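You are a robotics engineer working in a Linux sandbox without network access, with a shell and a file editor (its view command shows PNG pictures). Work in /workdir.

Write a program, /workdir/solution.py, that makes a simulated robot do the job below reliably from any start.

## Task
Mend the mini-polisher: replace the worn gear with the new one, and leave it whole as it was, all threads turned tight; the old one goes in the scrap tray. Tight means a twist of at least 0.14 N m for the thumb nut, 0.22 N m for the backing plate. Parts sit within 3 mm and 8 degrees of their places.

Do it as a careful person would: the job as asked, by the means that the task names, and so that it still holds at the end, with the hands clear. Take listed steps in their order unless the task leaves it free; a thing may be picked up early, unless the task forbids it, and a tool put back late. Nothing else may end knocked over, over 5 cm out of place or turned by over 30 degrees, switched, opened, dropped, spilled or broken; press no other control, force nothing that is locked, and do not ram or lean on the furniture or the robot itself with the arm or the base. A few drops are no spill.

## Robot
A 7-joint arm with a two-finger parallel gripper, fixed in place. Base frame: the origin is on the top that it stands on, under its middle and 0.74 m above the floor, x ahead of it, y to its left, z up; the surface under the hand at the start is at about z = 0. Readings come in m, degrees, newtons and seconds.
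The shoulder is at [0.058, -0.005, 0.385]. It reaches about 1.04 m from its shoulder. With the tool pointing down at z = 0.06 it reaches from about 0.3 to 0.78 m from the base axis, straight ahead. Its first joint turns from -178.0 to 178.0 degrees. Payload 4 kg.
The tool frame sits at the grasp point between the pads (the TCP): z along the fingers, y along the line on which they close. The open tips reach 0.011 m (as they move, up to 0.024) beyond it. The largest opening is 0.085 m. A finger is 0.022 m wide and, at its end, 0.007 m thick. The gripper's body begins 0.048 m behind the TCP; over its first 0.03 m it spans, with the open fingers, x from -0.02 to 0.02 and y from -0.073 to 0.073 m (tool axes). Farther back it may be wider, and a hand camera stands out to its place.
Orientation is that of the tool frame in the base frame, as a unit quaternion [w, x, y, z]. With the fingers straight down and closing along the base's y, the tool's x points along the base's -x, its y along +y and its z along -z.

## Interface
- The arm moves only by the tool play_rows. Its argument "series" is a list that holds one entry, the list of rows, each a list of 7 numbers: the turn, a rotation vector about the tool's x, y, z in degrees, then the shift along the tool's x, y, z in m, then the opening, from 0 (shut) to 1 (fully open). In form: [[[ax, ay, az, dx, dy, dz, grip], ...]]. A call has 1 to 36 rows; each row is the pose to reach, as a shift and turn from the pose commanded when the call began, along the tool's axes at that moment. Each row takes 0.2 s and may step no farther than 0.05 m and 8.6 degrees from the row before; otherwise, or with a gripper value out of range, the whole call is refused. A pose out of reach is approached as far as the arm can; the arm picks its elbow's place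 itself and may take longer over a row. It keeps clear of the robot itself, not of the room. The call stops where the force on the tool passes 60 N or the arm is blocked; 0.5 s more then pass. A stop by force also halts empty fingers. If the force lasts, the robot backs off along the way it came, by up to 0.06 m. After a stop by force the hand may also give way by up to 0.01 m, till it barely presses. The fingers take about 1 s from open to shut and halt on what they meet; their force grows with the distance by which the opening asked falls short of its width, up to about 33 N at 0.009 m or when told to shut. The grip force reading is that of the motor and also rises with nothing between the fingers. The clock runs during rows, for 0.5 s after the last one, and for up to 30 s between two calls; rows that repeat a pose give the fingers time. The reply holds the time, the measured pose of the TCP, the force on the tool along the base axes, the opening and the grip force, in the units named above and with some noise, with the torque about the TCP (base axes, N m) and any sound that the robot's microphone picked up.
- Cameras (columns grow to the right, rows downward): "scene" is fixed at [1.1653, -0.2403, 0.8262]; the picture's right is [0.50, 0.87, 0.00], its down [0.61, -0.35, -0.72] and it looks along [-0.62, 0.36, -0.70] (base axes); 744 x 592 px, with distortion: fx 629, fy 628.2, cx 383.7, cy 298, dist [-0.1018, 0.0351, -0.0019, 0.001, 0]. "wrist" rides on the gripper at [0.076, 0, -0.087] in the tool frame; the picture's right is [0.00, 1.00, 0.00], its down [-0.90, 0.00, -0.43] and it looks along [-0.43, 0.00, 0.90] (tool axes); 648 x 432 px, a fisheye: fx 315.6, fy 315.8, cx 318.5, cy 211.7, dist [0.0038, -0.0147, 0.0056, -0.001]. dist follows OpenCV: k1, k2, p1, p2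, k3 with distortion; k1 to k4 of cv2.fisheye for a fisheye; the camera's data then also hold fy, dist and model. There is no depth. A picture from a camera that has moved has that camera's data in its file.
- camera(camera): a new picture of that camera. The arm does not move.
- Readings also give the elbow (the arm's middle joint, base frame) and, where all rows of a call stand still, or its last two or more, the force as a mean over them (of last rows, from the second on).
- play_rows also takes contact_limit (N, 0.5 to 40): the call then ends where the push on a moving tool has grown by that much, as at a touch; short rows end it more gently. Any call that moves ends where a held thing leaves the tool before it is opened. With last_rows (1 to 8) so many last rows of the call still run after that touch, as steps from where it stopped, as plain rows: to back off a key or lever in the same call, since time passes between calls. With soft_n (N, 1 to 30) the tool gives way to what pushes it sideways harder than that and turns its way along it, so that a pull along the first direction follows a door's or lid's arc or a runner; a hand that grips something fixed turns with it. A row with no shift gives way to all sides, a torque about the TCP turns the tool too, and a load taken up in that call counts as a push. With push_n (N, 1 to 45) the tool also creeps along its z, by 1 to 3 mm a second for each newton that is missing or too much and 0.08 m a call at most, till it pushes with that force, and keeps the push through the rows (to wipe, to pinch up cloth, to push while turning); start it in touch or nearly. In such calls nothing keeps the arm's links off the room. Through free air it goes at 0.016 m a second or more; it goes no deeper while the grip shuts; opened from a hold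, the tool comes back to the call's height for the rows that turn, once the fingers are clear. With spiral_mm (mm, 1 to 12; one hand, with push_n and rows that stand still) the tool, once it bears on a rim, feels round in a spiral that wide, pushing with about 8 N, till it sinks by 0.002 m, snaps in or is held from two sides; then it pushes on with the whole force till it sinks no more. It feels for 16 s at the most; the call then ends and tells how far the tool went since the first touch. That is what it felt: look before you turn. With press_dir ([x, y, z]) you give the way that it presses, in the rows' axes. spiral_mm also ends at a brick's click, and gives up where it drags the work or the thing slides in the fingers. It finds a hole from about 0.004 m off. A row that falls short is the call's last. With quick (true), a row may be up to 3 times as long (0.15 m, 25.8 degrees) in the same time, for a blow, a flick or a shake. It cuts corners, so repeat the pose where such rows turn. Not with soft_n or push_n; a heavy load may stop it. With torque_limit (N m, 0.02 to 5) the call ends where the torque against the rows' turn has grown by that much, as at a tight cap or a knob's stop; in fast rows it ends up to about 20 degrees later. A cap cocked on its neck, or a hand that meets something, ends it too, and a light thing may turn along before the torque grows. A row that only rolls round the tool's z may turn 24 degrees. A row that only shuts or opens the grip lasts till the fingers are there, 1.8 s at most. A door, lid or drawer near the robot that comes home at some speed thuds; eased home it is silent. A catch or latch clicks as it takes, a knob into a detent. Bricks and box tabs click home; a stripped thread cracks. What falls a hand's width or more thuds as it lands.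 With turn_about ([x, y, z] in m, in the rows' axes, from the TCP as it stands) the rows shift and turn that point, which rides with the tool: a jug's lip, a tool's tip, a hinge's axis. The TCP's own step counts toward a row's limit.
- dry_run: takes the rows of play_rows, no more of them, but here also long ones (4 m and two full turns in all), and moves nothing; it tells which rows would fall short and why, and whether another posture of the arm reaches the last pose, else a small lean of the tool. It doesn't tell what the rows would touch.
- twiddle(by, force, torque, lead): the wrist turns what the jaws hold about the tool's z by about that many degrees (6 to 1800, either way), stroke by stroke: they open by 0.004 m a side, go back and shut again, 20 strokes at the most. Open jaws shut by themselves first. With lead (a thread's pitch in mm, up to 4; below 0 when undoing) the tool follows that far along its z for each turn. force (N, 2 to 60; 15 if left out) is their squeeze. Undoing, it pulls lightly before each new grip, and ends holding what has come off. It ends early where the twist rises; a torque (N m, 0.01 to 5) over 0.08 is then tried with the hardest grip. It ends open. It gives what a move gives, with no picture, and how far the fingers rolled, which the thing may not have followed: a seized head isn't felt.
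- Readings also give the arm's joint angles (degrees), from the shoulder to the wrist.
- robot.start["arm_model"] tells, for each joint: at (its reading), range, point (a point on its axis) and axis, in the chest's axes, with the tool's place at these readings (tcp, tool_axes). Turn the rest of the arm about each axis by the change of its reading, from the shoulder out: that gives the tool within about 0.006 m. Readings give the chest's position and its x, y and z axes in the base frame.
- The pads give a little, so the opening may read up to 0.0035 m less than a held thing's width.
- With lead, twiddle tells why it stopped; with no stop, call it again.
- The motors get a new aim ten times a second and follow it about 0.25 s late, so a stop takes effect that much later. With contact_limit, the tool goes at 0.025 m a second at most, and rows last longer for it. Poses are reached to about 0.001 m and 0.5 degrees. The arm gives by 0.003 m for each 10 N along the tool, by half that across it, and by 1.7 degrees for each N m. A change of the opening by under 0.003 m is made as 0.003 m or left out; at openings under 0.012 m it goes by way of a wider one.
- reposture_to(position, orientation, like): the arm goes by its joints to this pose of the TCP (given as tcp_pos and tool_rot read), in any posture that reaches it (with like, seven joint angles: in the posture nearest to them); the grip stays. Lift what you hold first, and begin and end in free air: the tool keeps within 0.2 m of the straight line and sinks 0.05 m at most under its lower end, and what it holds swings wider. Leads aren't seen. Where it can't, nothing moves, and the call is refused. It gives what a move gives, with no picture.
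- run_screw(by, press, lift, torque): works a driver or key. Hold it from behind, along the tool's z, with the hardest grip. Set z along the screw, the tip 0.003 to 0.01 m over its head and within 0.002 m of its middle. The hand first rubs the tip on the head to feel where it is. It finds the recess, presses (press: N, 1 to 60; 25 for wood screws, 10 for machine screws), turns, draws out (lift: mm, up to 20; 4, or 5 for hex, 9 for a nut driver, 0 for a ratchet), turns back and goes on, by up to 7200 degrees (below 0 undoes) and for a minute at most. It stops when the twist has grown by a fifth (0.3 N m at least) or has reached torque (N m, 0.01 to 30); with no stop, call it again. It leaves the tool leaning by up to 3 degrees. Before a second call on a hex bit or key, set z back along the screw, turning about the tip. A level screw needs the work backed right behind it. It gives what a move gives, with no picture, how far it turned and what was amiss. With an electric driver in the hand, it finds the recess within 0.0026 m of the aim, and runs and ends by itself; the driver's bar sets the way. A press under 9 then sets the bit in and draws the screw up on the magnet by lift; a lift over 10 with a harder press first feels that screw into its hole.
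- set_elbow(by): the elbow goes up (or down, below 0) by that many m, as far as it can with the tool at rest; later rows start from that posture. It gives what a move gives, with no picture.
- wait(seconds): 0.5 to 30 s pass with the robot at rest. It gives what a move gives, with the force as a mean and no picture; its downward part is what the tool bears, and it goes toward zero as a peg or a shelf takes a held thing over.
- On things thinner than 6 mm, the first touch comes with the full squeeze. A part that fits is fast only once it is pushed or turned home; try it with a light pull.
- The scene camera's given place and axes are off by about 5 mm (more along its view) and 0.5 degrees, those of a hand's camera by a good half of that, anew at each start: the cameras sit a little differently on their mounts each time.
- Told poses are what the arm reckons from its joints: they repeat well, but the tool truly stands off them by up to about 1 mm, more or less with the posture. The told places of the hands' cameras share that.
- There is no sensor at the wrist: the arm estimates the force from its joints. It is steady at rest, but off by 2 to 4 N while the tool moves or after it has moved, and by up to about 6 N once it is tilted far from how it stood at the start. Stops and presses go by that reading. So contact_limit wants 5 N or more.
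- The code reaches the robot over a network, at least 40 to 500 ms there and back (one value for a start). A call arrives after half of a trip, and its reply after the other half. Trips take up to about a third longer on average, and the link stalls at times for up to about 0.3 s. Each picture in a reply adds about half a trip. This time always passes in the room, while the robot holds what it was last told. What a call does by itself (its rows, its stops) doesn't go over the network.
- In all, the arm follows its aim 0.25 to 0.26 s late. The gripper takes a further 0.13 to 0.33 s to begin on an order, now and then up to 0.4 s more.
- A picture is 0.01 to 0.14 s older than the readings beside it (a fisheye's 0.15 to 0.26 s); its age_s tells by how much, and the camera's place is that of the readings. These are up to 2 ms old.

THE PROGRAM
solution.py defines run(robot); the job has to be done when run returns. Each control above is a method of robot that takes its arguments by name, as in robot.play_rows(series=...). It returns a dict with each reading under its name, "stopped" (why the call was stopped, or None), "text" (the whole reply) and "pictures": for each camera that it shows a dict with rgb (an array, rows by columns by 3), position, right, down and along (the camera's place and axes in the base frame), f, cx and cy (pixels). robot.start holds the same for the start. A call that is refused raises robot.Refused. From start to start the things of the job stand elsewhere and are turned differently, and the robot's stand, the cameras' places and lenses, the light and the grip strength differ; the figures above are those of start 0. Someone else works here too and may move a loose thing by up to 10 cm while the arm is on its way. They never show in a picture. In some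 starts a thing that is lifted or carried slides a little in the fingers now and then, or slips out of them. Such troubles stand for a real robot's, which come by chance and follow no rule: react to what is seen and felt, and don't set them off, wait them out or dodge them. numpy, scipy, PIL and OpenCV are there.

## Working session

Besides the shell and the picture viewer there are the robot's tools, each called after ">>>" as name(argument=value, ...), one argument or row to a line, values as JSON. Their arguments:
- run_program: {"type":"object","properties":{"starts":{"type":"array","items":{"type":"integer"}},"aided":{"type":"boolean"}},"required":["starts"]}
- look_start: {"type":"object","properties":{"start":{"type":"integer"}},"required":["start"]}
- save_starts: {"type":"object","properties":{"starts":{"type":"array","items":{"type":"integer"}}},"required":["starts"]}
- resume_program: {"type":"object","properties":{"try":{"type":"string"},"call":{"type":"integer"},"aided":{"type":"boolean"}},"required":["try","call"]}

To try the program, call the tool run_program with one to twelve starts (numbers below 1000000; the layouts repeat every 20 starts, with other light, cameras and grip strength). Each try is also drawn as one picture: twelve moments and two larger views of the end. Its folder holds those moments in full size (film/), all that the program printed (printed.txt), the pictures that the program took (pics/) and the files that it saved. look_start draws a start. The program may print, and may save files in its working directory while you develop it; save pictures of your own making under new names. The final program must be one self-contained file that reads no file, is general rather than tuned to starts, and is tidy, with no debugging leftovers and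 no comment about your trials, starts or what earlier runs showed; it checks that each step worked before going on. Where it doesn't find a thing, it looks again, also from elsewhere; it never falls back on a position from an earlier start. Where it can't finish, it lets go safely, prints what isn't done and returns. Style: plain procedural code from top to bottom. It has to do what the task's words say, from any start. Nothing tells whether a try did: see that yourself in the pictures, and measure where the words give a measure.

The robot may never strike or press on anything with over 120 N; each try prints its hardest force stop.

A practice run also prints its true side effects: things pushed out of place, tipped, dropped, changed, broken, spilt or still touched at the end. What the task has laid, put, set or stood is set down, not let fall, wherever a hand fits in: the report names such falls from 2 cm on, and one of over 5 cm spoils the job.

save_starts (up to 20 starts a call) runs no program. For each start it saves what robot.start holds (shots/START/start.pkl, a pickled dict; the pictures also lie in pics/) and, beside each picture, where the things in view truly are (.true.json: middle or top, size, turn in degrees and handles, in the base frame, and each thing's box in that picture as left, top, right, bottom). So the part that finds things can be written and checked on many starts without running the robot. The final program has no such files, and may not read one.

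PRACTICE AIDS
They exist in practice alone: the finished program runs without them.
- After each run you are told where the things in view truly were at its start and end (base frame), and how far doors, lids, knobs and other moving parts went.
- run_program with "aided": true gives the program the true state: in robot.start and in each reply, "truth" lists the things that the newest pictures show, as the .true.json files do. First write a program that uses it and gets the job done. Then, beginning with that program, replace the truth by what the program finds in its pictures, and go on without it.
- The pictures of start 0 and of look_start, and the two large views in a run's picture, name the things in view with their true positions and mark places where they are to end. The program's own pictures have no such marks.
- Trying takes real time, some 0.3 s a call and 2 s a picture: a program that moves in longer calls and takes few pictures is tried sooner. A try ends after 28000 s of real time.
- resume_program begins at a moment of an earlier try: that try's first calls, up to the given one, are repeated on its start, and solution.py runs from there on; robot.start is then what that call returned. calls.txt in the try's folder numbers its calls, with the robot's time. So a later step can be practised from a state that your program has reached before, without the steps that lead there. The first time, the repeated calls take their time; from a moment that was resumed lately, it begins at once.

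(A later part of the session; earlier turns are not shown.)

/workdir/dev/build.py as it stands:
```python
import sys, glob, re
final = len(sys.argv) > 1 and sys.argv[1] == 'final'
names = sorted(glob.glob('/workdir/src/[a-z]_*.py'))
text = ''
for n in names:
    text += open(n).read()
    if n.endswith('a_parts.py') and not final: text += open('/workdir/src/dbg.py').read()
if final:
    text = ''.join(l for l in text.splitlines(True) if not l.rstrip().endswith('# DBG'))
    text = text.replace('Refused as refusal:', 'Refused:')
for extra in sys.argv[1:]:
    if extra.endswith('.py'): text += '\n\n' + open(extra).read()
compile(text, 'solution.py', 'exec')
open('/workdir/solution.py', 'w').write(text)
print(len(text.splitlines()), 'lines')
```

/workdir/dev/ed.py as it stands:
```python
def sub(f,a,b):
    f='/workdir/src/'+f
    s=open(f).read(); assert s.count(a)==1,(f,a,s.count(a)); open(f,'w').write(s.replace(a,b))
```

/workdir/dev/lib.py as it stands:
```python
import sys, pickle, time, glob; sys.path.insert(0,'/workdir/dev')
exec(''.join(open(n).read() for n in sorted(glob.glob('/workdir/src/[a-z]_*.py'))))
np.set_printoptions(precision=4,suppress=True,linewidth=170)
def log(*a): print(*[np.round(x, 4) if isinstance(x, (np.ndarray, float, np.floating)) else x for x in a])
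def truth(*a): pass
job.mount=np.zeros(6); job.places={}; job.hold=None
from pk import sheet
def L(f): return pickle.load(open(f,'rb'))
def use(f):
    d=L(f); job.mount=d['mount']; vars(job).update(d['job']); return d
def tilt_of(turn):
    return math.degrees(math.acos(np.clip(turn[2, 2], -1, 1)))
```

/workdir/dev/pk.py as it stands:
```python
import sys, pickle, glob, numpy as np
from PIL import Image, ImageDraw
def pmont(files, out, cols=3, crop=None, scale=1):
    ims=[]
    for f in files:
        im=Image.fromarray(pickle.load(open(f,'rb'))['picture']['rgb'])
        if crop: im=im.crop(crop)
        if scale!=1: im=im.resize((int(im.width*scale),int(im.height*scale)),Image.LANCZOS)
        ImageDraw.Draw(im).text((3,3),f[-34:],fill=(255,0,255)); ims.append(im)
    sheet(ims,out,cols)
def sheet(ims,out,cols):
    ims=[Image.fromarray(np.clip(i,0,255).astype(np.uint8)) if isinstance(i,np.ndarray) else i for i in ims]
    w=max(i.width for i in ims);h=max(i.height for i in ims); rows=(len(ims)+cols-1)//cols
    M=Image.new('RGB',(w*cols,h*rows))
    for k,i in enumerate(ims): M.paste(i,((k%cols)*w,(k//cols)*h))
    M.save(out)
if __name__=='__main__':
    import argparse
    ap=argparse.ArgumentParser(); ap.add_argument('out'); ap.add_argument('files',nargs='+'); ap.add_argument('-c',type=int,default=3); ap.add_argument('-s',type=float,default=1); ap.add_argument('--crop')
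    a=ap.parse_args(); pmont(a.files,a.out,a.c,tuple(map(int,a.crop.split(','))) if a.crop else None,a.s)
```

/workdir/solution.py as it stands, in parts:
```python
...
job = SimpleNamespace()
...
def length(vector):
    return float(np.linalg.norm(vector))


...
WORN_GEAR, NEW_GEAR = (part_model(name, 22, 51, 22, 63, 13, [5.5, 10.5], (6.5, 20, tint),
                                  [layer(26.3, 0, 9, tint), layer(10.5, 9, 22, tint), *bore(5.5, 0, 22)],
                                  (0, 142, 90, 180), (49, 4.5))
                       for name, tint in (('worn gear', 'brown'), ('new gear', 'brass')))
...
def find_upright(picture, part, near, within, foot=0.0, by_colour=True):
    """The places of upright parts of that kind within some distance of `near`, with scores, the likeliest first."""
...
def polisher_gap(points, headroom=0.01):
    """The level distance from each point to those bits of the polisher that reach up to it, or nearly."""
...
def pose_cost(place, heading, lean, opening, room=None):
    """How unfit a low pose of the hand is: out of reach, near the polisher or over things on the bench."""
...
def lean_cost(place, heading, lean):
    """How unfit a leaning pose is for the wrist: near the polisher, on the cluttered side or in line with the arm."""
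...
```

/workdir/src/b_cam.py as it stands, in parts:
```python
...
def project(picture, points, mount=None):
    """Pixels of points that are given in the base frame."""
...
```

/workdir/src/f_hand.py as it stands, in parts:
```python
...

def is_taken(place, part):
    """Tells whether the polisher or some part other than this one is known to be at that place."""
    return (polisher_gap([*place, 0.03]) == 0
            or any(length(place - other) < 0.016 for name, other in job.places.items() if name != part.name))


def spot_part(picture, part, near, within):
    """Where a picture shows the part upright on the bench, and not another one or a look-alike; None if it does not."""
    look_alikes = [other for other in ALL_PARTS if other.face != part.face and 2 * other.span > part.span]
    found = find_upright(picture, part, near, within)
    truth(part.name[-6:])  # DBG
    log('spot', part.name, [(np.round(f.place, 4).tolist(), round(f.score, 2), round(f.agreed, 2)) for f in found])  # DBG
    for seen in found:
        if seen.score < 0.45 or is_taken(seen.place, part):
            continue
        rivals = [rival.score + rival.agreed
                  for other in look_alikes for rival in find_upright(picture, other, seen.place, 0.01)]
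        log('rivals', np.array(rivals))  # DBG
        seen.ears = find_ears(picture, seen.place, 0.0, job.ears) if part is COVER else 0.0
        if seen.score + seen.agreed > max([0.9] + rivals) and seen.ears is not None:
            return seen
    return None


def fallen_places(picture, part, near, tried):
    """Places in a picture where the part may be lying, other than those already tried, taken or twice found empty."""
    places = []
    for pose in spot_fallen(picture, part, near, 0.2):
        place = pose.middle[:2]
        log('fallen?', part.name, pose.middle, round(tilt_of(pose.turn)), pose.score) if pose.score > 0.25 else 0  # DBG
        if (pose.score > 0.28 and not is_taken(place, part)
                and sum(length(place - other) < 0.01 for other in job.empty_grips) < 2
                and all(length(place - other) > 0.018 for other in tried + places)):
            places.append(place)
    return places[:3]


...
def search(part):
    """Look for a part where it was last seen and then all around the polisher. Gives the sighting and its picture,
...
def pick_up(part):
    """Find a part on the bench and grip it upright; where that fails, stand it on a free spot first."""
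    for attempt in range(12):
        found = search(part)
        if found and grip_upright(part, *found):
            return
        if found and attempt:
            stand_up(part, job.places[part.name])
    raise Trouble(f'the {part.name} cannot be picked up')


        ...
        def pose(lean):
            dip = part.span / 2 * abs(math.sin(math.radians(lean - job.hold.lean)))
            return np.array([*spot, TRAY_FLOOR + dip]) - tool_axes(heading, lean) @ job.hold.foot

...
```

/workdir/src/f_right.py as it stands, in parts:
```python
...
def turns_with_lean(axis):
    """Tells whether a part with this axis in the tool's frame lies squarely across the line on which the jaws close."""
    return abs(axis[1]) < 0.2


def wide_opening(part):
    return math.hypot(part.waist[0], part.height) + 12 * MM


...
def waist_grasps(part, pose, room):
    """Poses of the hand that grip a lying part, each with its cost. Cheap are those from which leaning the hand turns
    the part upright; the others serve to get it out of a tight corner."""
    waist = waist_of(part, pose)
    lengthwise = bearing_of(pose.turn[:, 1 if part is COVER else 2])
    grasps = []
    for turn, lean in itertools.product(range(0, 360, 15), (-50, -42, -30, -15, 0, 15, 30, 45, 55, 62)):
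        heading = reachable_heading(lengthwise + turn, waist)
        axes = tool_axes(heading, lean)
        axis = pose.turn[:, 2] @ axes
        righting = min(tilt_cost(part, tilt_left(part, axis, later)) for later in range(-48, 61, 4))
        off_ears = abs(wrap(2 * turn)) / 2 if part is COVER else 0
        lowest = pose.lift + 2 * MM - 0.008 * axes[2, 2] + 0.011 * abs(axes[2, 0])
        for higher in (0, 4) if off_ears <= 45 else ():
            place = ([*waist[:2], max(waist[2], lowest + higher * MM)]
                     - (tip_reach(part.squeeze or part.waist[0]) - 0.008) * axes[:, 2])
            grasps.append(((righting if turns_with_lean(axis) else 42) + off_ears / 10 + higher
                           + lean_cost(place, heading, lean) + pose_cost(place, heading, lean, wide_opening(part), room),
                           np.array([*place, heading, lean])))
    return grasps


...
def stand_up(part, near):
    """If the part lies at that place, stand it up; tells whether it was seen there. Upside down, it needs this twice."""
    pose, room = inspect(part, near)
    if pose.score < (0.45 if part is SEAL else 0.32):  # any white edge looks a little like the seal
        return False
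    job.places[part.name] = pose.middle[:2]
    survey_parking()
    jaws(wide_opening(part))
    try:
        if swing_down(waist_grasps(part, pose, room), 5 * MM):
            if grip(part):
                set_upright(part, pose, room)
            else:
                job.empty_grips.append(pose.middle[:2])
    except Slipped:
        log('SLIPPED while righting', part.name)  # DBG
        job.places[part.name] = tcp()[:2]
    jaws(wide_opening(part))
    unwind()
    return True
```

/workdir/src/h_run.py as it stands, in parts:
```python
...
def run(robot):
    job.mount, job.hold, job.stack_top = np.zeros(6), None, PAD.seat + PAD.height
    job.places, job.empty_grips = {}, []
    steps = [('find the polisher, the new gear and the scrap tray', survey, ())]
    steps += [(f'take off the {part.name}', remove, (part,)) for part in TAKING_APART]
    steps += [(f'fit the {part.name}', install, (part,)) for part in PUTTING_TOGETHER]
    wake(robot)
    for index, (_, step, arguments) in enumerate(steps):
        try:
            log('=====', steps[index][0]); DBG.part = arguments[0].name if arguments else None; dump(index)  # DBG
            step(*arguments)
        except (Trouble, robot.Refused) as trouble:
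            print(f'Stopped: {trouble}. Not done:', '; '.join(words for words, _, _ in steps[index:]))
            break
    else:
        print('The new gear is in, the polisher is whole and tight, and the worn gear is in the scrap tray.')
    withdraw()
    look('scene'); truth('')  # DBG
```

```bash
cd /workdir && python3 - <<'E'
exec(open('/workdir/dev/lib.py').read())
from PIL import Image
d=use('/workdir/runs/056_start14/0007_look_at.pkl'); im=d['picture']['rgb'].copy()
x,y=map(int,project(d['picture'],np.array([0.3901,-0.0347,0.012]))); cv2.circle(im,(x,y),26,(255,0,255),1)
Image.fromarray(im).resize((972,648)).save('/tmp/v7.png')
E
cat > /tmp/v8.py <<'E'
import re,glob,os,ast
import numpy as np, collections
true=collections.defaultdict(list); false=collections.defaultdict(list)
for lg in sorted(glob.glob('/workdir/runs/*/log.txt')):
    if int(os.path.basename(os.path.dirname(lg))[:3])<37: continue
    T=[]
    for l in open(lg).read().split('\n'):
        t=re.match(r'   T (.*?) \[(.*?)\] yaw \S+ tilt (\d+)',l)
        if t: T.append((t.group(1),np.array(t.group(2).split(','),float),int(t.group(3)))); continue
        m=re.match(r'spot (.*?) (\[.*)',l)
        if m:
            for p,s,a in ast.literal_eval(m.group(2)):
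                ok=[t for t in T if t[0] in m.group(1) and np.linalg.norm(t[1][:2]-p)<0.005 and t[1][2]<0.02]
                flat=m.group(1)[-4:] in('llar','seal','ring')
                if ok and (ok[0][2]<4 or flat and ok[0][2]>176): true[m.group(1)[-6:]].append(s+a)
                elif s>=0.45 and s+a>0.9 and T and not ok: false[m.group(1)[-6:]].append(s+a)
        T=[]
for k in true: print(k,len(true[k]),np.round(np.sort(true[k])[:8],2),'p10',round(np.percentile(true[k],10),2),'| false',len(false[k]),np.round(np.sort(false[k])[::-1][:6],2))
E
python3 /tmp/v8.py
```

```text
w gear 284 [0.65 0.68 0.68 0.72 0.73 0.75 0.75 0.76] p10 0.89 | false 1 [1.]
earing 64 [1.51 1.51 1.52 1.53 1.55 1.56 1.56 1.57] p10 1.56 | false 13 [1.05 1.   0.99 0.98 0.98 0.98]
 cover 99 [1.47 1.5  1.55 1.56 1.57 1.59 1.59 1.59] p10 1.62 | false 0 []
mb nut 185 [1.22 1.32 1.39 1.45 1.45 1.52 1.52 1.57] p10 1.66 | false 44 [1.35 1.22 1.19 1.18 1.16 1.15]
e seal 62 [1.53 1.8  1.8  1.81 1.81 1.81 1.81 1.83] p10 1.81 | false 3 [1.03 0.97 0.94]
collar 71 [1.56 1.57 1.59 1.62 1.63 1.63 1.63 1.64] p10 1.64 | false 15 [1.09 1.03 0.98 0.98 0.97 0.95]
 plate 78 [1.44 1.46 1.46 1.48 1.48 1.48 1.5  1.5 ] p10 1.5 | false 2 [1.28 1.28]
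am pad 81 [1.31 1.37 1.38 1.42 1.44 1.45 1.47 1.47] p10 1.48 | false 0 []
n gear 7 [1.28 1.33 1.35 1.41 1.57 1.63 1.67] p10 1.31 | false 0 []
```

View /tmp/v7.png

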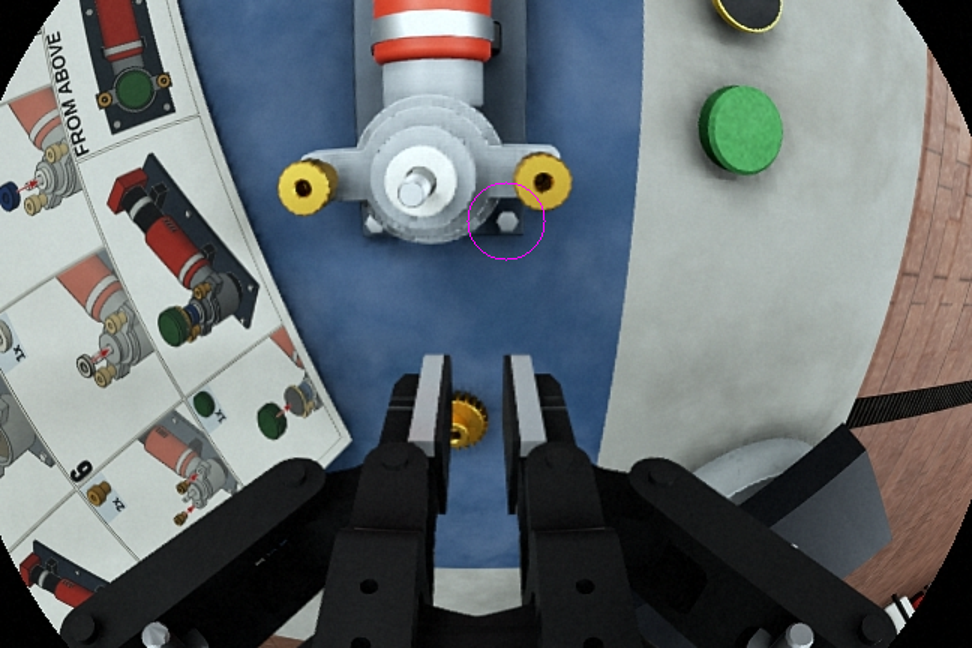

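```bash
cd /workdir && python3 - <<'E'
exec(open('/workdir/dev/ed.py').read())
sub('f_hand.py','''def is_taken(place, part):
    """Tells whether the polisher or some part other than this one is known to be at that place."""
    return (polisher_gap([*place, 0.03]) == 0
''','''def is_ruled_out(place, part):
    """Tells whether the polisher or another part is at that place, or this one has twice been missed there."""
    return (polisher_gap([*place, 0.03]) == 0 or sum(length(place - miss) < 0.01 for miss in job.misses) > 1
''')
sub('f_hand.py','''        if seen.score < 0.45 or is_taken(seen.place, part):''','''        if seen.score < 0.45 or is_ruled_out(seen.place, part):''')
sub('f_hand.py','''    found = find_upright(picture, part, near, within)
''','''    enough = 0.9 if part in (WORN_GEAR, NEW_GEAR) else 1.15  # a gear's hub hardly shows against its wheel
    found = find_upright(picture, part, near, within)
''')
sub('f_hand.py','max([0.9] + rivals)','max([enough] + rivals)')
sub('f_hand.py','''other than those already tried, taken or twice found empty."""''','''other than those already tried or ruled out."""''')
sub('f_hand.py','''        if (pose.score > 0.28 and not is_taken(place, part)
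                and sum(length(place - other) < 0.01 for other in job.empty_grips) < 2
''','''        if (pose.score > 0.28 and not is_ruled_out(place, part)
''')
sub('f_hand.py','''    for attempt in range(12):
        found = search(part)
''','''    job.misses = []
    for attempt in range(12):
        found = search(part)
''')
sub('f_right.py','job.empty_grips.append(pose.middle[:2])','job.misses.append(near)')
sub('f_right.py','''a little like the seal
        return False
''','''a little like the seal
        job.misses.append(near)
        return False
''')
sub('f_right.py','''    """If the part lies at that place, stand it up; tells whether it was seen there. Upside down, it needs this twice."""''',
'''    """If the part lies at that place, stand it up; tells whether it was seen there. It may take more than one go."""''')
sub('h_run.py','job.places, job.empty_grips = {}, []','job.places, job.misses = {}, []')
E
grep -n "is_taken\|empty_grips" src/*.py; python3 dev/build.py final && python3 dev/tidy.py; cp solution.py /tmp/final_v3.py; rm -rf /tmp/src_v7; cp -r src /tmp/src_v7; grep -n -i -E "log\(|truth|DBG|pickle|open\(" solution.py
```

```text
1572 lines
long [1117]
unused ['run']
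spacing []
dbg []
336:    edges = cv2.morphologyEx(np.log(view + 40), cv2.MORPH_GRADIENT, np.ones((3, 3))).max(2) > 0.11
```

```bash
cd /workdir && sed -n 1115,1119p solution.py && python3 - <<'E'
exec(open('/workdir/dev/ed.py').read())
sub('f_right.py','''            grasps.append(((righting if turns_with_lean(axis) else 42) + off_ears / 10 + higher
                           + lean_cost(place, heading, lean) + pose_cost(place, heading, lean, wide_opening(part), room),
                           np.array([*place, heading, lean])))
''','''            cost = lean_cost(place, heading, lean) + pose_cost(place, heading, lean, wide_opening(part), room)
            cost += (righting if turns_with_lean(axis) else 42) + off_ears / 10 + higher
            grasps.append((cost, np.array([*place, heading, lean])))
''')
E
python3 dev/build.py final && python3 dev/tidy.py; cp solution.py /tmp/final_v3.py; rm -rf /tmp/src_v7; cp -r src /tmp/src_v7; python3 -c "
import solution as s
print([p in (s.WORN_GEAR,s.NEW_GEAR) for p in s.ALL_PARTS])"; rm -rf __pycache__
```

```text
                     - (tip_reach(part.squeeze or part.waist[0]) - 0.008) * axes[:, 2])
            grasps.append(((righting if turns_with_lean(axis) else 42) + off_ears / 10 + higher
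                           + lean_cost(place, heading, lean) + pose_cost(place, heading, lean, wide_opening(part), room),
                           np.array([*place, heading, lean])))
    return grasps
1572 lines
long []
unused ['run']
spacing []
dbg []
[False, False, False, False, False, False, False, False, True, True]
```

>>> run_program(
  starts=[400,401,402,403,404,405,406,407,408,409,410,411],
  aided=false,
)

```text
start 400: the program ran to its end; ended at 1215 s after 649 calls; force stops 0; side effects: none; picture: runs/057_start400/film.png
truly, at the start (base frame, m): new gear middle [0.314, 0.261, 0.011], turned 82.0 degrees; gear cover middle [0.49, 0.14, 0.087], turned 0.0 degrees; grease seal middle [0.49, 0.14, 0.103], turned 0.0 degrees; dust collar middle [0.49, 0.14, 0.113], turned 0.0 degrees; foam pad middle [0.49, 0.14, 0.154], turned 0.0 degrees; thumb nut middle [0.49, 0.094, 0.096], turned 0.0 degrees; thumb nut middle [0.49, 0.186, 0.096], turned 0.0 degrees; backing plate middle [0.49, 0.14, 0.13], turned 0.0 degrees; scrap tray top [0.855, 0.21, 0.004], turned 0.0 degrees; leaflet middle [0.586, 0.409, 0.133], turned 2.0 degrees
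truly, at the end (base frame, m): gear cover middle [0.49, 0.14, 0.087], turned 0.0 degrees; grease seal middle [0.491, 0.14, 0.103], turned 90.0 degrees; dust collar middle [0.49, 0.139, 0.113], turned -90.0 degrees; foam pad middle [0.49, 0.14, 0.153], turned -14.0 degrees; thumb nut middle [0.49, 0.094, 0.096], turned -116.0 degrees; thumb nut middle [0.49, 0.186, 0.096], turned 22.0 degrees; backing plate middle [0.49, 0.14, 0.13], turned 111.0 degrees; worn gear middle [0.837, 0.208, 0.015], turned 15.0 degrees; scrap tray top [0.855, 0.21, 0.004], turned 0.0 degrees; leaflet middle [0.586, 0.409, 0.133], turned 2.0 degrees
The new gear is in, the polisher is whole and tight, and the worn gear is in the scrap tray.

start 401: the program ran to its end; ended at 1203 s after 679 calls; force stops 0; side effects: none; picture: runs/057_start401/film.png
truly, at the start (base frame, m): new gear middle [0.584, 0.441, 0.011], turned -116.0 degrees; gear cover middle [0.39, 0.24, 0.087], turned 0.0 degrees; grease seal middle [0.39, 0.24, 0.103], turned 0.0 degrees; dust collar middle [0.39, 0.24, 0.113], turned 0.0 degrees; foam pad middle [0.39, 0.24, 0.154], turned 0.0 degrees; thumb nut middle [0.39, 0.194, 0.096], turned 0.0 degrees; thumb nut middle [0.39, 0.286, 0.096], turned 0.0 degrees; backing plate middle [0.39, 0.24, 0.13], turned 0.0 degrees; scrap tray top [0.755, 0.31, 0.004], turned 0.0 degrees; leaflet middle [0.292, 0.538, 0.133], turned 13.0 degrees
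truly, at the end (base frame, m): gear cover middle [0.39, 0.24, 0.087], turned 0.0 degrees; grease seal middle [0.391, 0.24, 0.103], turned 76.0 degrees; dust collar middle [0.391, 0.24, 0.113], turned 0.0 degrees; foam pad middle [0.389, 0.239, 0.153], turned 59.0 degrees; thumb nut middle [0.39, 0.194, 0.096], turned -104.0 degrees; thumb nut middle [0.39, 0.286, 0.096], turned -83.0 degrees; backing plate middle [0.39, 0.24, 0.13], turned 146.0 degrees; worn gear middle [0.739, 0.306, 0.015], turned 24.0 degrees; scrap tray top [0.755, 0.31, 0.004], turned 0.0 degrees; leaflet middle [0.292, 0.538, 0.133], turned 13.0 degrees
The new gear is in, the polisher is whole and tight, and the worn gear is in the scrap tray.

start 402: the program ran to its end; ended at 1366 s after 676 calls; force stops 0; side effects: none; picture: runs/057_start402/film.png
truly, at the start (base frame, m): new gear middle [0.361, 0.396, 0.011], turned -33.0 degrees; gear cover middle [0.39, 0.29, 0.087], turned 0.0 degrees; grease seal middle [0.39, 0.29, 0.103], turned 0.0 degrees; dust collar middle [0.39, 0.29, 0.113], turned 0.0 degrees; foam pad middle [0.39, 0.29, 0.154], turned 0.0 degrees; thumb nut middle [0.39, 0.244, 0.096], turned 0.0 degrees; thumb nut middle [0.39, 0.336, 0.096], turned 0.0 degrees; backing plate middle [0.39, 0.29, 0.13], turned 0.0 degrees; scrap tray top [0.755, 0.36, 0.004], turned 0.0 degrees
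truly, at the end (base frame, m): gear cover middle [0.391, 0.29, 0.087], turned 0.0 degrees; grease seal middle [0.391, 0.29, 0.103], turned 96.0 degrees; dust collar middle [0.39, 0.29, 0.113], turned 0.0 degrees; foam pad middle [0.389, 0.29, 0.153], turned -14.0 degrees; thumb nut middle [0.39, 0.244, 0.096], turned -117.0 degrees; thumb nut middle [0.39, 0.336, 0.096], turned -109.0 degrees; backing plate middle [0.39, 0.29, 0.13], turned 157.0 degrees; worn gear middle [0.738, 0.355, 0.015], turned 28.0 degrees; scrap tray top [0.755, 0.36, 0.004], turned 0.0 degrees; leaflet middle [0.375, 0.561, 0.133], turned 4.0 degrees
The new gear is in, the polisher is whole and tight, and the worn gear is in the scrap tray.

start 403: the program ran to its end; ended at 1212 s after 654 calls; force stops 0; side effects: none; picture: runs/057_start403/film.png
truly, at the start (base frame, m): new gear middle [0.309, -0.028, 0.011], turned -80.0 degrees; gear cover middle [0.49, 0.19, 0.087], turned 0.0 degrees; grease seal middle [0.49, 0.19, 0.103], turned 0.0 degrees; dust collar middle [0.49, 0.19, 0.113], turned 0.0 degrees; foam pad middle [0.49, 0.19, 0.154], turned 0.0 degrees; thumb nut middle [0.49, 0.144, 0.096], turned 0.0 degrees; thumb nut middle [0.49, 0.236, 0.096], turned 0.0 degrees; backing plate middle [0.49, 0.19, 0.13], turned 0.0 degrees; scrap tray top [0.855, 0.26, 0.004], turned 0.0 degrees
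truly, at the end (base frame, m): gear cover middle [0.49, 0.19, 0.087], turned 0.0 degrees; grease seal middle [0.491, 0.19, 0.103], turned 90.0 degrees; dust collar middle [0.491, 0.19, 0.113], turned -90.0 degrees; foam pad middle [0.489, 0.19, 0.153], turned 0.0 degrees; thumb nut middle [0.49, 0.144, 0.096], turned -121.0 degrees; thumb nut middle [0.49, 0.236, 0.096], turned -105.0 degrees; backing plate middle [0.49, 0.19, 0.13], turned 141.0 degrees; worn gear middle [0.834, 0.257, 0.015], turned 18.0 degrees; scrap tray top [0.855, 0.26, 0.004], turned 0.0 degrees; leaflet middle [0.487, 0.485, 0.133], turned 3.0 degrees
The new gear is in, the polisher is whole and tight, and the worn gear is in the scrap tray.

start 404: the program ran to its end; ended at 1235 s after 664 calls; force stops 0; side effects: none; picture: runs/057_start404/film.png
truly, at the start (base frame, m): new gear middle [0.389, -0.019, 0.011], turned -38.0 degrees; gear cover middle [0.49, 0.09, 0.087], turned 0.0 degrees; dust collar middle [0.49, 0.09, 0.113], turned 0.0 degrees; foam pad middle [0.49, 0.09, 0.154], turned 0.0 degrees; thumb nut middle [0.49, 0.044, 0.096], turned 0.0 degrees; thumb nut middle [0.49, 0.136, 0.096], turned 0.0 degrees; backing plate middle [0.49, 0.09, 0.13], turned 0.0 degrees; scrap tray top [0.855, 0.16, 0.004], turned 0.0 degrees; leaflet middle [0.493, 0.351, 0.133], turned 0.0 degrees
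truly, at the end (base frame, m): gear cover middle [0.49, 0.09, 0.087], turned 0.0 degrees; dust collar middle [0.49, 0.091, 0.113], turned 15.0 degrees; foam pad middle [0.49, 0.09, 0.153], turned -12.0 degrees; thumb nut middle [0.49, 0.044, 0.096], turned -21.0 degrees; thumb nut middle [0.49, 0.136, 0.096], turned -121.0 degrees; backing plate middle [0.49, 0.09, 0.13], turned 118.0 degrees; worn gear middle [0.836, 0.158, 0.015], turned 7.0 degrees; scrap tray top [0.855, 0.16, 0.004], turned 0.0 degrees; leaflet middle [0.493, 0.351, 0.133], turned 0.0 degrees
The new gear is in, the polisher is whole and tight, and the worn gear is in the scrap tray.

start 405: the program ran to its end; ended at 1264 s after 729 calls; force stops 0; side effects: none; picture: runs/057_start405/film.png
truly, at the start (base frame, m): new gear middle [0.076, -0.263, 0.011], turned -5.0 degrees; gear cover middle [0.19, -0.49, 0.087], turned -90.0 degrees; grease seal middle [0.19, -0.49, 0.103], turned -90.0 degrees; dust collar middle [0.19, -0.49, 0.113], turned -90.0 degrees; foam pad middle [0.19, -0.49, 0.154], turned -90.0 degrees; thumb nut middle [0.144, -0.49, 0.096], turned -90.0 degrees; thumb nut middle [0.236, -0.49, 0.096], turned -90.0 degrees; backing plate middle [0.19, -0.49, 0.13], turned -90.0 degrees; scrap tray top [0.26, -0.855, 0.004], turned -90.0 degrees; leaflet middle [0.454, -0.415, 0.133], turned -96.0 degrees
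truly, at the end (base frame, m): gear cover middle [0.19, -0.491, 0.087], turned -90.0 degrees; grease seal middle [0.191, -0.49, 0.103], turned -90.0 degrees; dust collar middle [0.19, -0.49, 0.113], turned -45.0 degrees; foam pad middle [0.19, -0.49, 0.153], turned -90.0 degrees; thumb nut middle [0.144, -0.49, 0.096], turned 128.0 degrees; thumb nut middle [0.236, -0.49, 0.096], turned -75.0 degrees; backing plate middle [0.19, -0.49, 0.13], turned 22.0 degrees; worn gear middle [0.258, -0.839, 0.015], turned -77.0 degrees; scrap tray top [0.26, -0.855, 0.004], turned -90.0 degrees; leaflet middle [0.454, -0.415, 0.133], turned -96.0 degrees
The new gear is in, the polisher is whole and tight, and the worn gear is in the scrap tray.

start 406: the program ran to its end; ended at 1172 s after 664 calls; force stops 0; side effects: none; picture: runs/057_start406/film.png
truly, at the start (base frame, m): new gear middle [0.138, -0.244, 0.011], turned -85.0 degrees; gear cover middle [0.14, -0.44, 0.087], turned -90.0 degrees; grease seal middle [0.14, -0.44, 0.103], turned -90.0 degrees; dust collar middle [0.14, -0.44, 0.113], turned -90.0 degrees; foam pad middle [0.14, -0.44, 0.154], turned -90.0 degrees; thumb nut middle [0.094, -0.44, 0.096], turned -90.0 degrees; thumb nut middle [0.186, -0.44, 0.096], turned -90.0 degrees; backing plate middle [0.14, -0.44, 0.13], turned -90.0 degrees; scrap tray top [0.21, -0.805, 0.004], turned -90.0 degrees; leaflet middle [0.387, -0.469, 0.133], turned -93.0 degrees
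truly, at the end (base frame, m): gear cover middle [0.14, -0.44, 0.087], turned -90.0 degrees; grease seal middle [0.14, -0.441, 0.103], turned -90.0 degrees; dust collar middle [0.14, -0.441, 0.113], turned 0.0 degrees; foam pad middle [0.14, -0.44, 0.153], turned -90.0 degrees; thumb nut middle [0.094, -0.44, 0.096], turned 154.0 degrees; thumb nut middle [0.186, -0.44, 0.096], turned 150.0 degrees; backing plate middle [0.14, -0.44, 0.13], turned 33.0 degrees; worn gear middle [0.208, -0.788, 0.015], turned -79.0 degrees; scrap tray top [0.21, -0.805, 0.004], turned -90.0 degrees; leaflet middle [0.387, -0.469, 0.133], turned -93.0 degrees
The new gear is in, the polisher is whole and tight, and the worn gear is in the scrap tray.

start 407: the program ran to its end; ended at 1300 s after 689 calls; force stops 0; side effects: none; picture: runs/057_start407/film.png
truly, at the start (base frame, m): new gear middle [0.398, 0.061, 0.011], turned 160.0 degrees; gear cover middle [0.39, 0.19, 0.087], turned 0.0 degrees; grease seal middle [0.39, 0.19, 0.103], turned 0.0 degrees; dust collar middle [0.39, 0.19, 0.113], turned 0.0 degrees; foam pad middle [0.39, 0.19, 0.154], turned 0.0 degrees; thumb nut middle [0.39, 0.144, 0.096], turned 0.0 degrees; thumb nut middle [0.39, 0.236, 0.096], turned 0.0 degrees; backing plate middle [0.39, 0.19, 0.13], turned 0.0 degrees; scrap tray top [0.755, 0.26, 0.004], turned 0.0 degrees
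truly, at the end (base frame, m): gear cover middle [0.391, 0.19, 0.087], turned 0.0 degrees; grease seal middle [0.391, 0.19, 0.103], turned 91.0 degrees; dust collar middle [0.39, 0.19, 0.113], turned 0.0 degrees; foam pad middle [0.39, 0.19, 0.153], turned 75.0 degrees; thumb nut middle [0.39, 0.144, 0.096], turned -103.0 degrees; thumb nut middle [0.39, 0.236, 0.096], turned -122.0 degrees; backing plate middle [0.39, 0.19, 0.13], turned 102.0 degrees; worn gear middle [0.74, 0.258, 0.015], turned 21.0 degrees; scrap tray top [0.755, 0.26, 0.004], turned 0.0 degrees; leaflet middle [0.444, 0.437, 0.133], turned 20.0 degrees
The new gear is in, the polisher is whole and tight, and the worn gear is in the scrap tray.

start 408: the program ran to its end; ended at 1429 s after 743 calls; force stops 0; side effects: none; picture: runs/057_start408/film.png
truly, at the start (base frame, m): new gear middle [0.313, 0.447, 0.011], turned 143.0 degrees; gear cover middle [0.34, 0.29, 0.087], turned 0.0 degrees; grease seal middle [0.34, 0.29, 0.103], turned 0.0 degrees; dust collar middle [0.34, 0.29, 0.113], turned 0.0 degrees; foam pad middle [0.34, 0.29, 0.154], turned 0.0 degrees; thumb nut middle [0.34, 0.244, 0.096], turned 0.0 degrees; thumb nut middle [0.34, 0.336, 0.096], turned 0.0 degrees; backing plate middle [0.34, 0.29, 0.13], turned 0.0 degrees; scrap tray top [0.705, 0.36, 0.004], turned 0.0 degrees; scrap tray middle [0.705, 0.36, 0.015], turned 0.0 degrees
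truly, at the end (base frame, m): gear cover middle [0.34, 0.29, 0.087], turned 0.0 degrees; grease seal middle [0.34, 0.29, 0.103], turned 90.0 degrees; dust collar middle [0.34, 0.291, 0.113], turned 0.0 degrees; foam pad middle [0.34, 0.29, 0.153], turned -14.0 degrees; thumb nut middle [0.34, 0.244, 0.096], turned -146.0 degrees; thumb nut middle [0.34, 0.336, 0.096], turned -119.0 degrees; backing plate middle [0.34, 0.29, 0.13], turned -132.0 degrees; worn gear middle [0.691, 0.355, 0.015], turned 29.0 degrees; scrap tray top [0.705, 0.36, 0.004], turned 0.0 degrees; leaflet middle [0.353, 0.615, 0.133], turned 1.0 degrees
The new gear is in, the polisher is whole and tight, and the worn gear is in the scrap tray.

start 409: the program ran to its end; ended at 1351 s after 689 calls; force stops 0; side effects: none; picture: runs/057_start409/film.png
truly, at the start (base frame, m): new gear middle [0.177, 0.254, 0.011], turned 81.0 degrees; gear cover middle [0.39, 0.19, 0.087], turned 0.0 degrees; grease seal middle [0.39, 0.19, 0.103], turned 0.0 degrees; dust collar middle [0.39, 0.19, 0.113], turned 0.0 degrees; foam pad middle [0.39, 0.19, 0.154], turned 0.0 degrees; thumb nut middle [0.39, 0.144, 0.096], turned 0.0 degrees; thumb nut middle [0.39, 0.236, 0.096], turned 0.0 degrees; backing plate middle [0.39, 0.19, 0.13], turned 0.0 degrees; scrap tray top [0.755, 0.26, 0.004], turned 0.0 degrees
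truly, at the end (base frame, m): gear cover middle [0.39, 0.19, 0.087], turned 0.0 degrees; grease seal middle [0.391, 0.19, 0.103], turned 105.0 degrees; dust collar middle [0.391, 0.19, 0.113], turned 0.0 degrees; foam pad middle [0.389, 0.19, 0.153], turned -1.0 degrees; thumb nut middle [0.39, 0.144, 0.096], turned -89.0 degrees; thumb nut middle [0.39, 0.236, 0.096], turned -53.0 degrees; backing plate middle [0.39, 0.19, 0.13], turned 140.0 degrees; worn gear middle [0.739, 0.256, 0.015], turned 21.0 degrees; scrap tray top [0.755, 0.26, 0.004], turned 0.0 degrees; leaflet middle [0.496, 0.521, 0.133], turned -7.0 degrees
The new gear is in, the polisher is whole and tight, and the worn gear is in the scrap tray.

start 410: the program ran to its end; ended at 1327 s after 657 calls; force stops 0; side effects: none; picture: runs/057_start410/film.png
truly, at the start (base frame, m): new gear middle [0.222, 0.203, 0.011], turned -88.0 degrees; gear cover middle [0.44, 0.19, 0.087], turned 0.0 degrees; grease seal middle [0.44, 0.19, 0.103], turned 0.0 degrees; dust collar middle [0.44, 0.19, 0.113], turned 0.0 degrees; foam pad middle [0.44, 0.19, 0.154], turned 0.0 degrees; thumb nut middle [0.44, 0.144, 0.096], turned 0.0 degrees; thumb nut middle [0.44, 0.236, 0.096], turned 0.0 degrees; backing plate middle [0.44, 0.19, 0.13], turned 0.0 degrees; scrap tray top [0.805, 0.26, 0.004], turned 0.0 degrees
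truly, at the end (base frame, m): gear cover middle [0.44, 0.19, 0.087], turned 0.0 degrees; grease seal middle [0.441, 0.19, 0.103], turned 16.0 degrees; dust collar middle [0.44, 0.19, 0.113], turned 0.0 degrees; foam pad middle [0.439, 0.19, 0.153], turned 0.0 degrees; thumb nut middle [0.44, 0.144, 0.096], turned -99.0 degrees; thumb nut middle [0.44, 0.236, 0.096], turned -103.0 degrees; backing plate middle [0.44, 0.19, 0.13], turned 145.0 degrees; worn gear middle [0.789, 0.257, 0.015], turned 19.0 degrees; scrap tray top [0.805, 0.26, 0.004], turned 0.0 degrees; leaflet middle [0.371, 0.473, 0.133], turned 17.0 degrees
The new gear is in, the polisher is whole and tight, and the worn gear is in the scrap tray.

start 411: the program ran to its end; ended at 1269 s after 664 calls; force stops 0; side effects: none; picture: runs/057_start411/film.png
truly, at the start (base frame, m): new gear middle [0.24, 0.234, 0.011], turned 156.0 degrees; gear cover middle [0.44, 0.29, 0.087], turned 0.0 degrees; grease seal middle [0.44, 0.29, 0.103], turned 0.0 degrees; dust collar middle [0.44, 0.29, 0.113], turned 0.0 degrees; foam pad middle [0.44, 0.29, 0.154], turned 0.0 degrees; thumb nut middle [0.44, 0.244, 0.096], turned 0.0 degrees; thumb nut middle [0.44, 0.336, 0.096], turned 0.0 degrees; backing plate middle [0.44, 0.29, 0.13], turned 0.0 degrees; scrap tray top [0.805, 0.36, 0.004], turned 0.0 degrees; leaflet middle [0.425, 0.583, 0.133], turned -13.0 degrees
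truly, at the end (base frame, m): gear cover middle [0.44, 0.29, 0.087], turned 0.0 degrees; grease seal middle [0.441, 0.29, 0.103], turned 0.0 degrees; dust collar middle [0.44, 0.29, 0.113], turned 0.0 degrees; foam pad middle [0.439, 0.29, 0.153], turned 51.0 degrees; thumb nut middle [0.44, 0.244, 0.096], turned -112.0 degrees; thumb nut middle [0.44, 0.336, 0.096], turned -122.0 degrees; backing plate middle [0.44, 0.29, 0.13], turned 143.0 degrees; worn gear middle [0.786, 0.354, 0.015], turned 26.0 degrees; scrap tray top [0.805, 0.36, 0.004], turned 0.0 degrees; leaflet middle [0.425, 0.583, 0.133], turned -13.0 degrees
The new gear is in, the polisher is whole and tight, and the worn gear is in the scrap tray.
```

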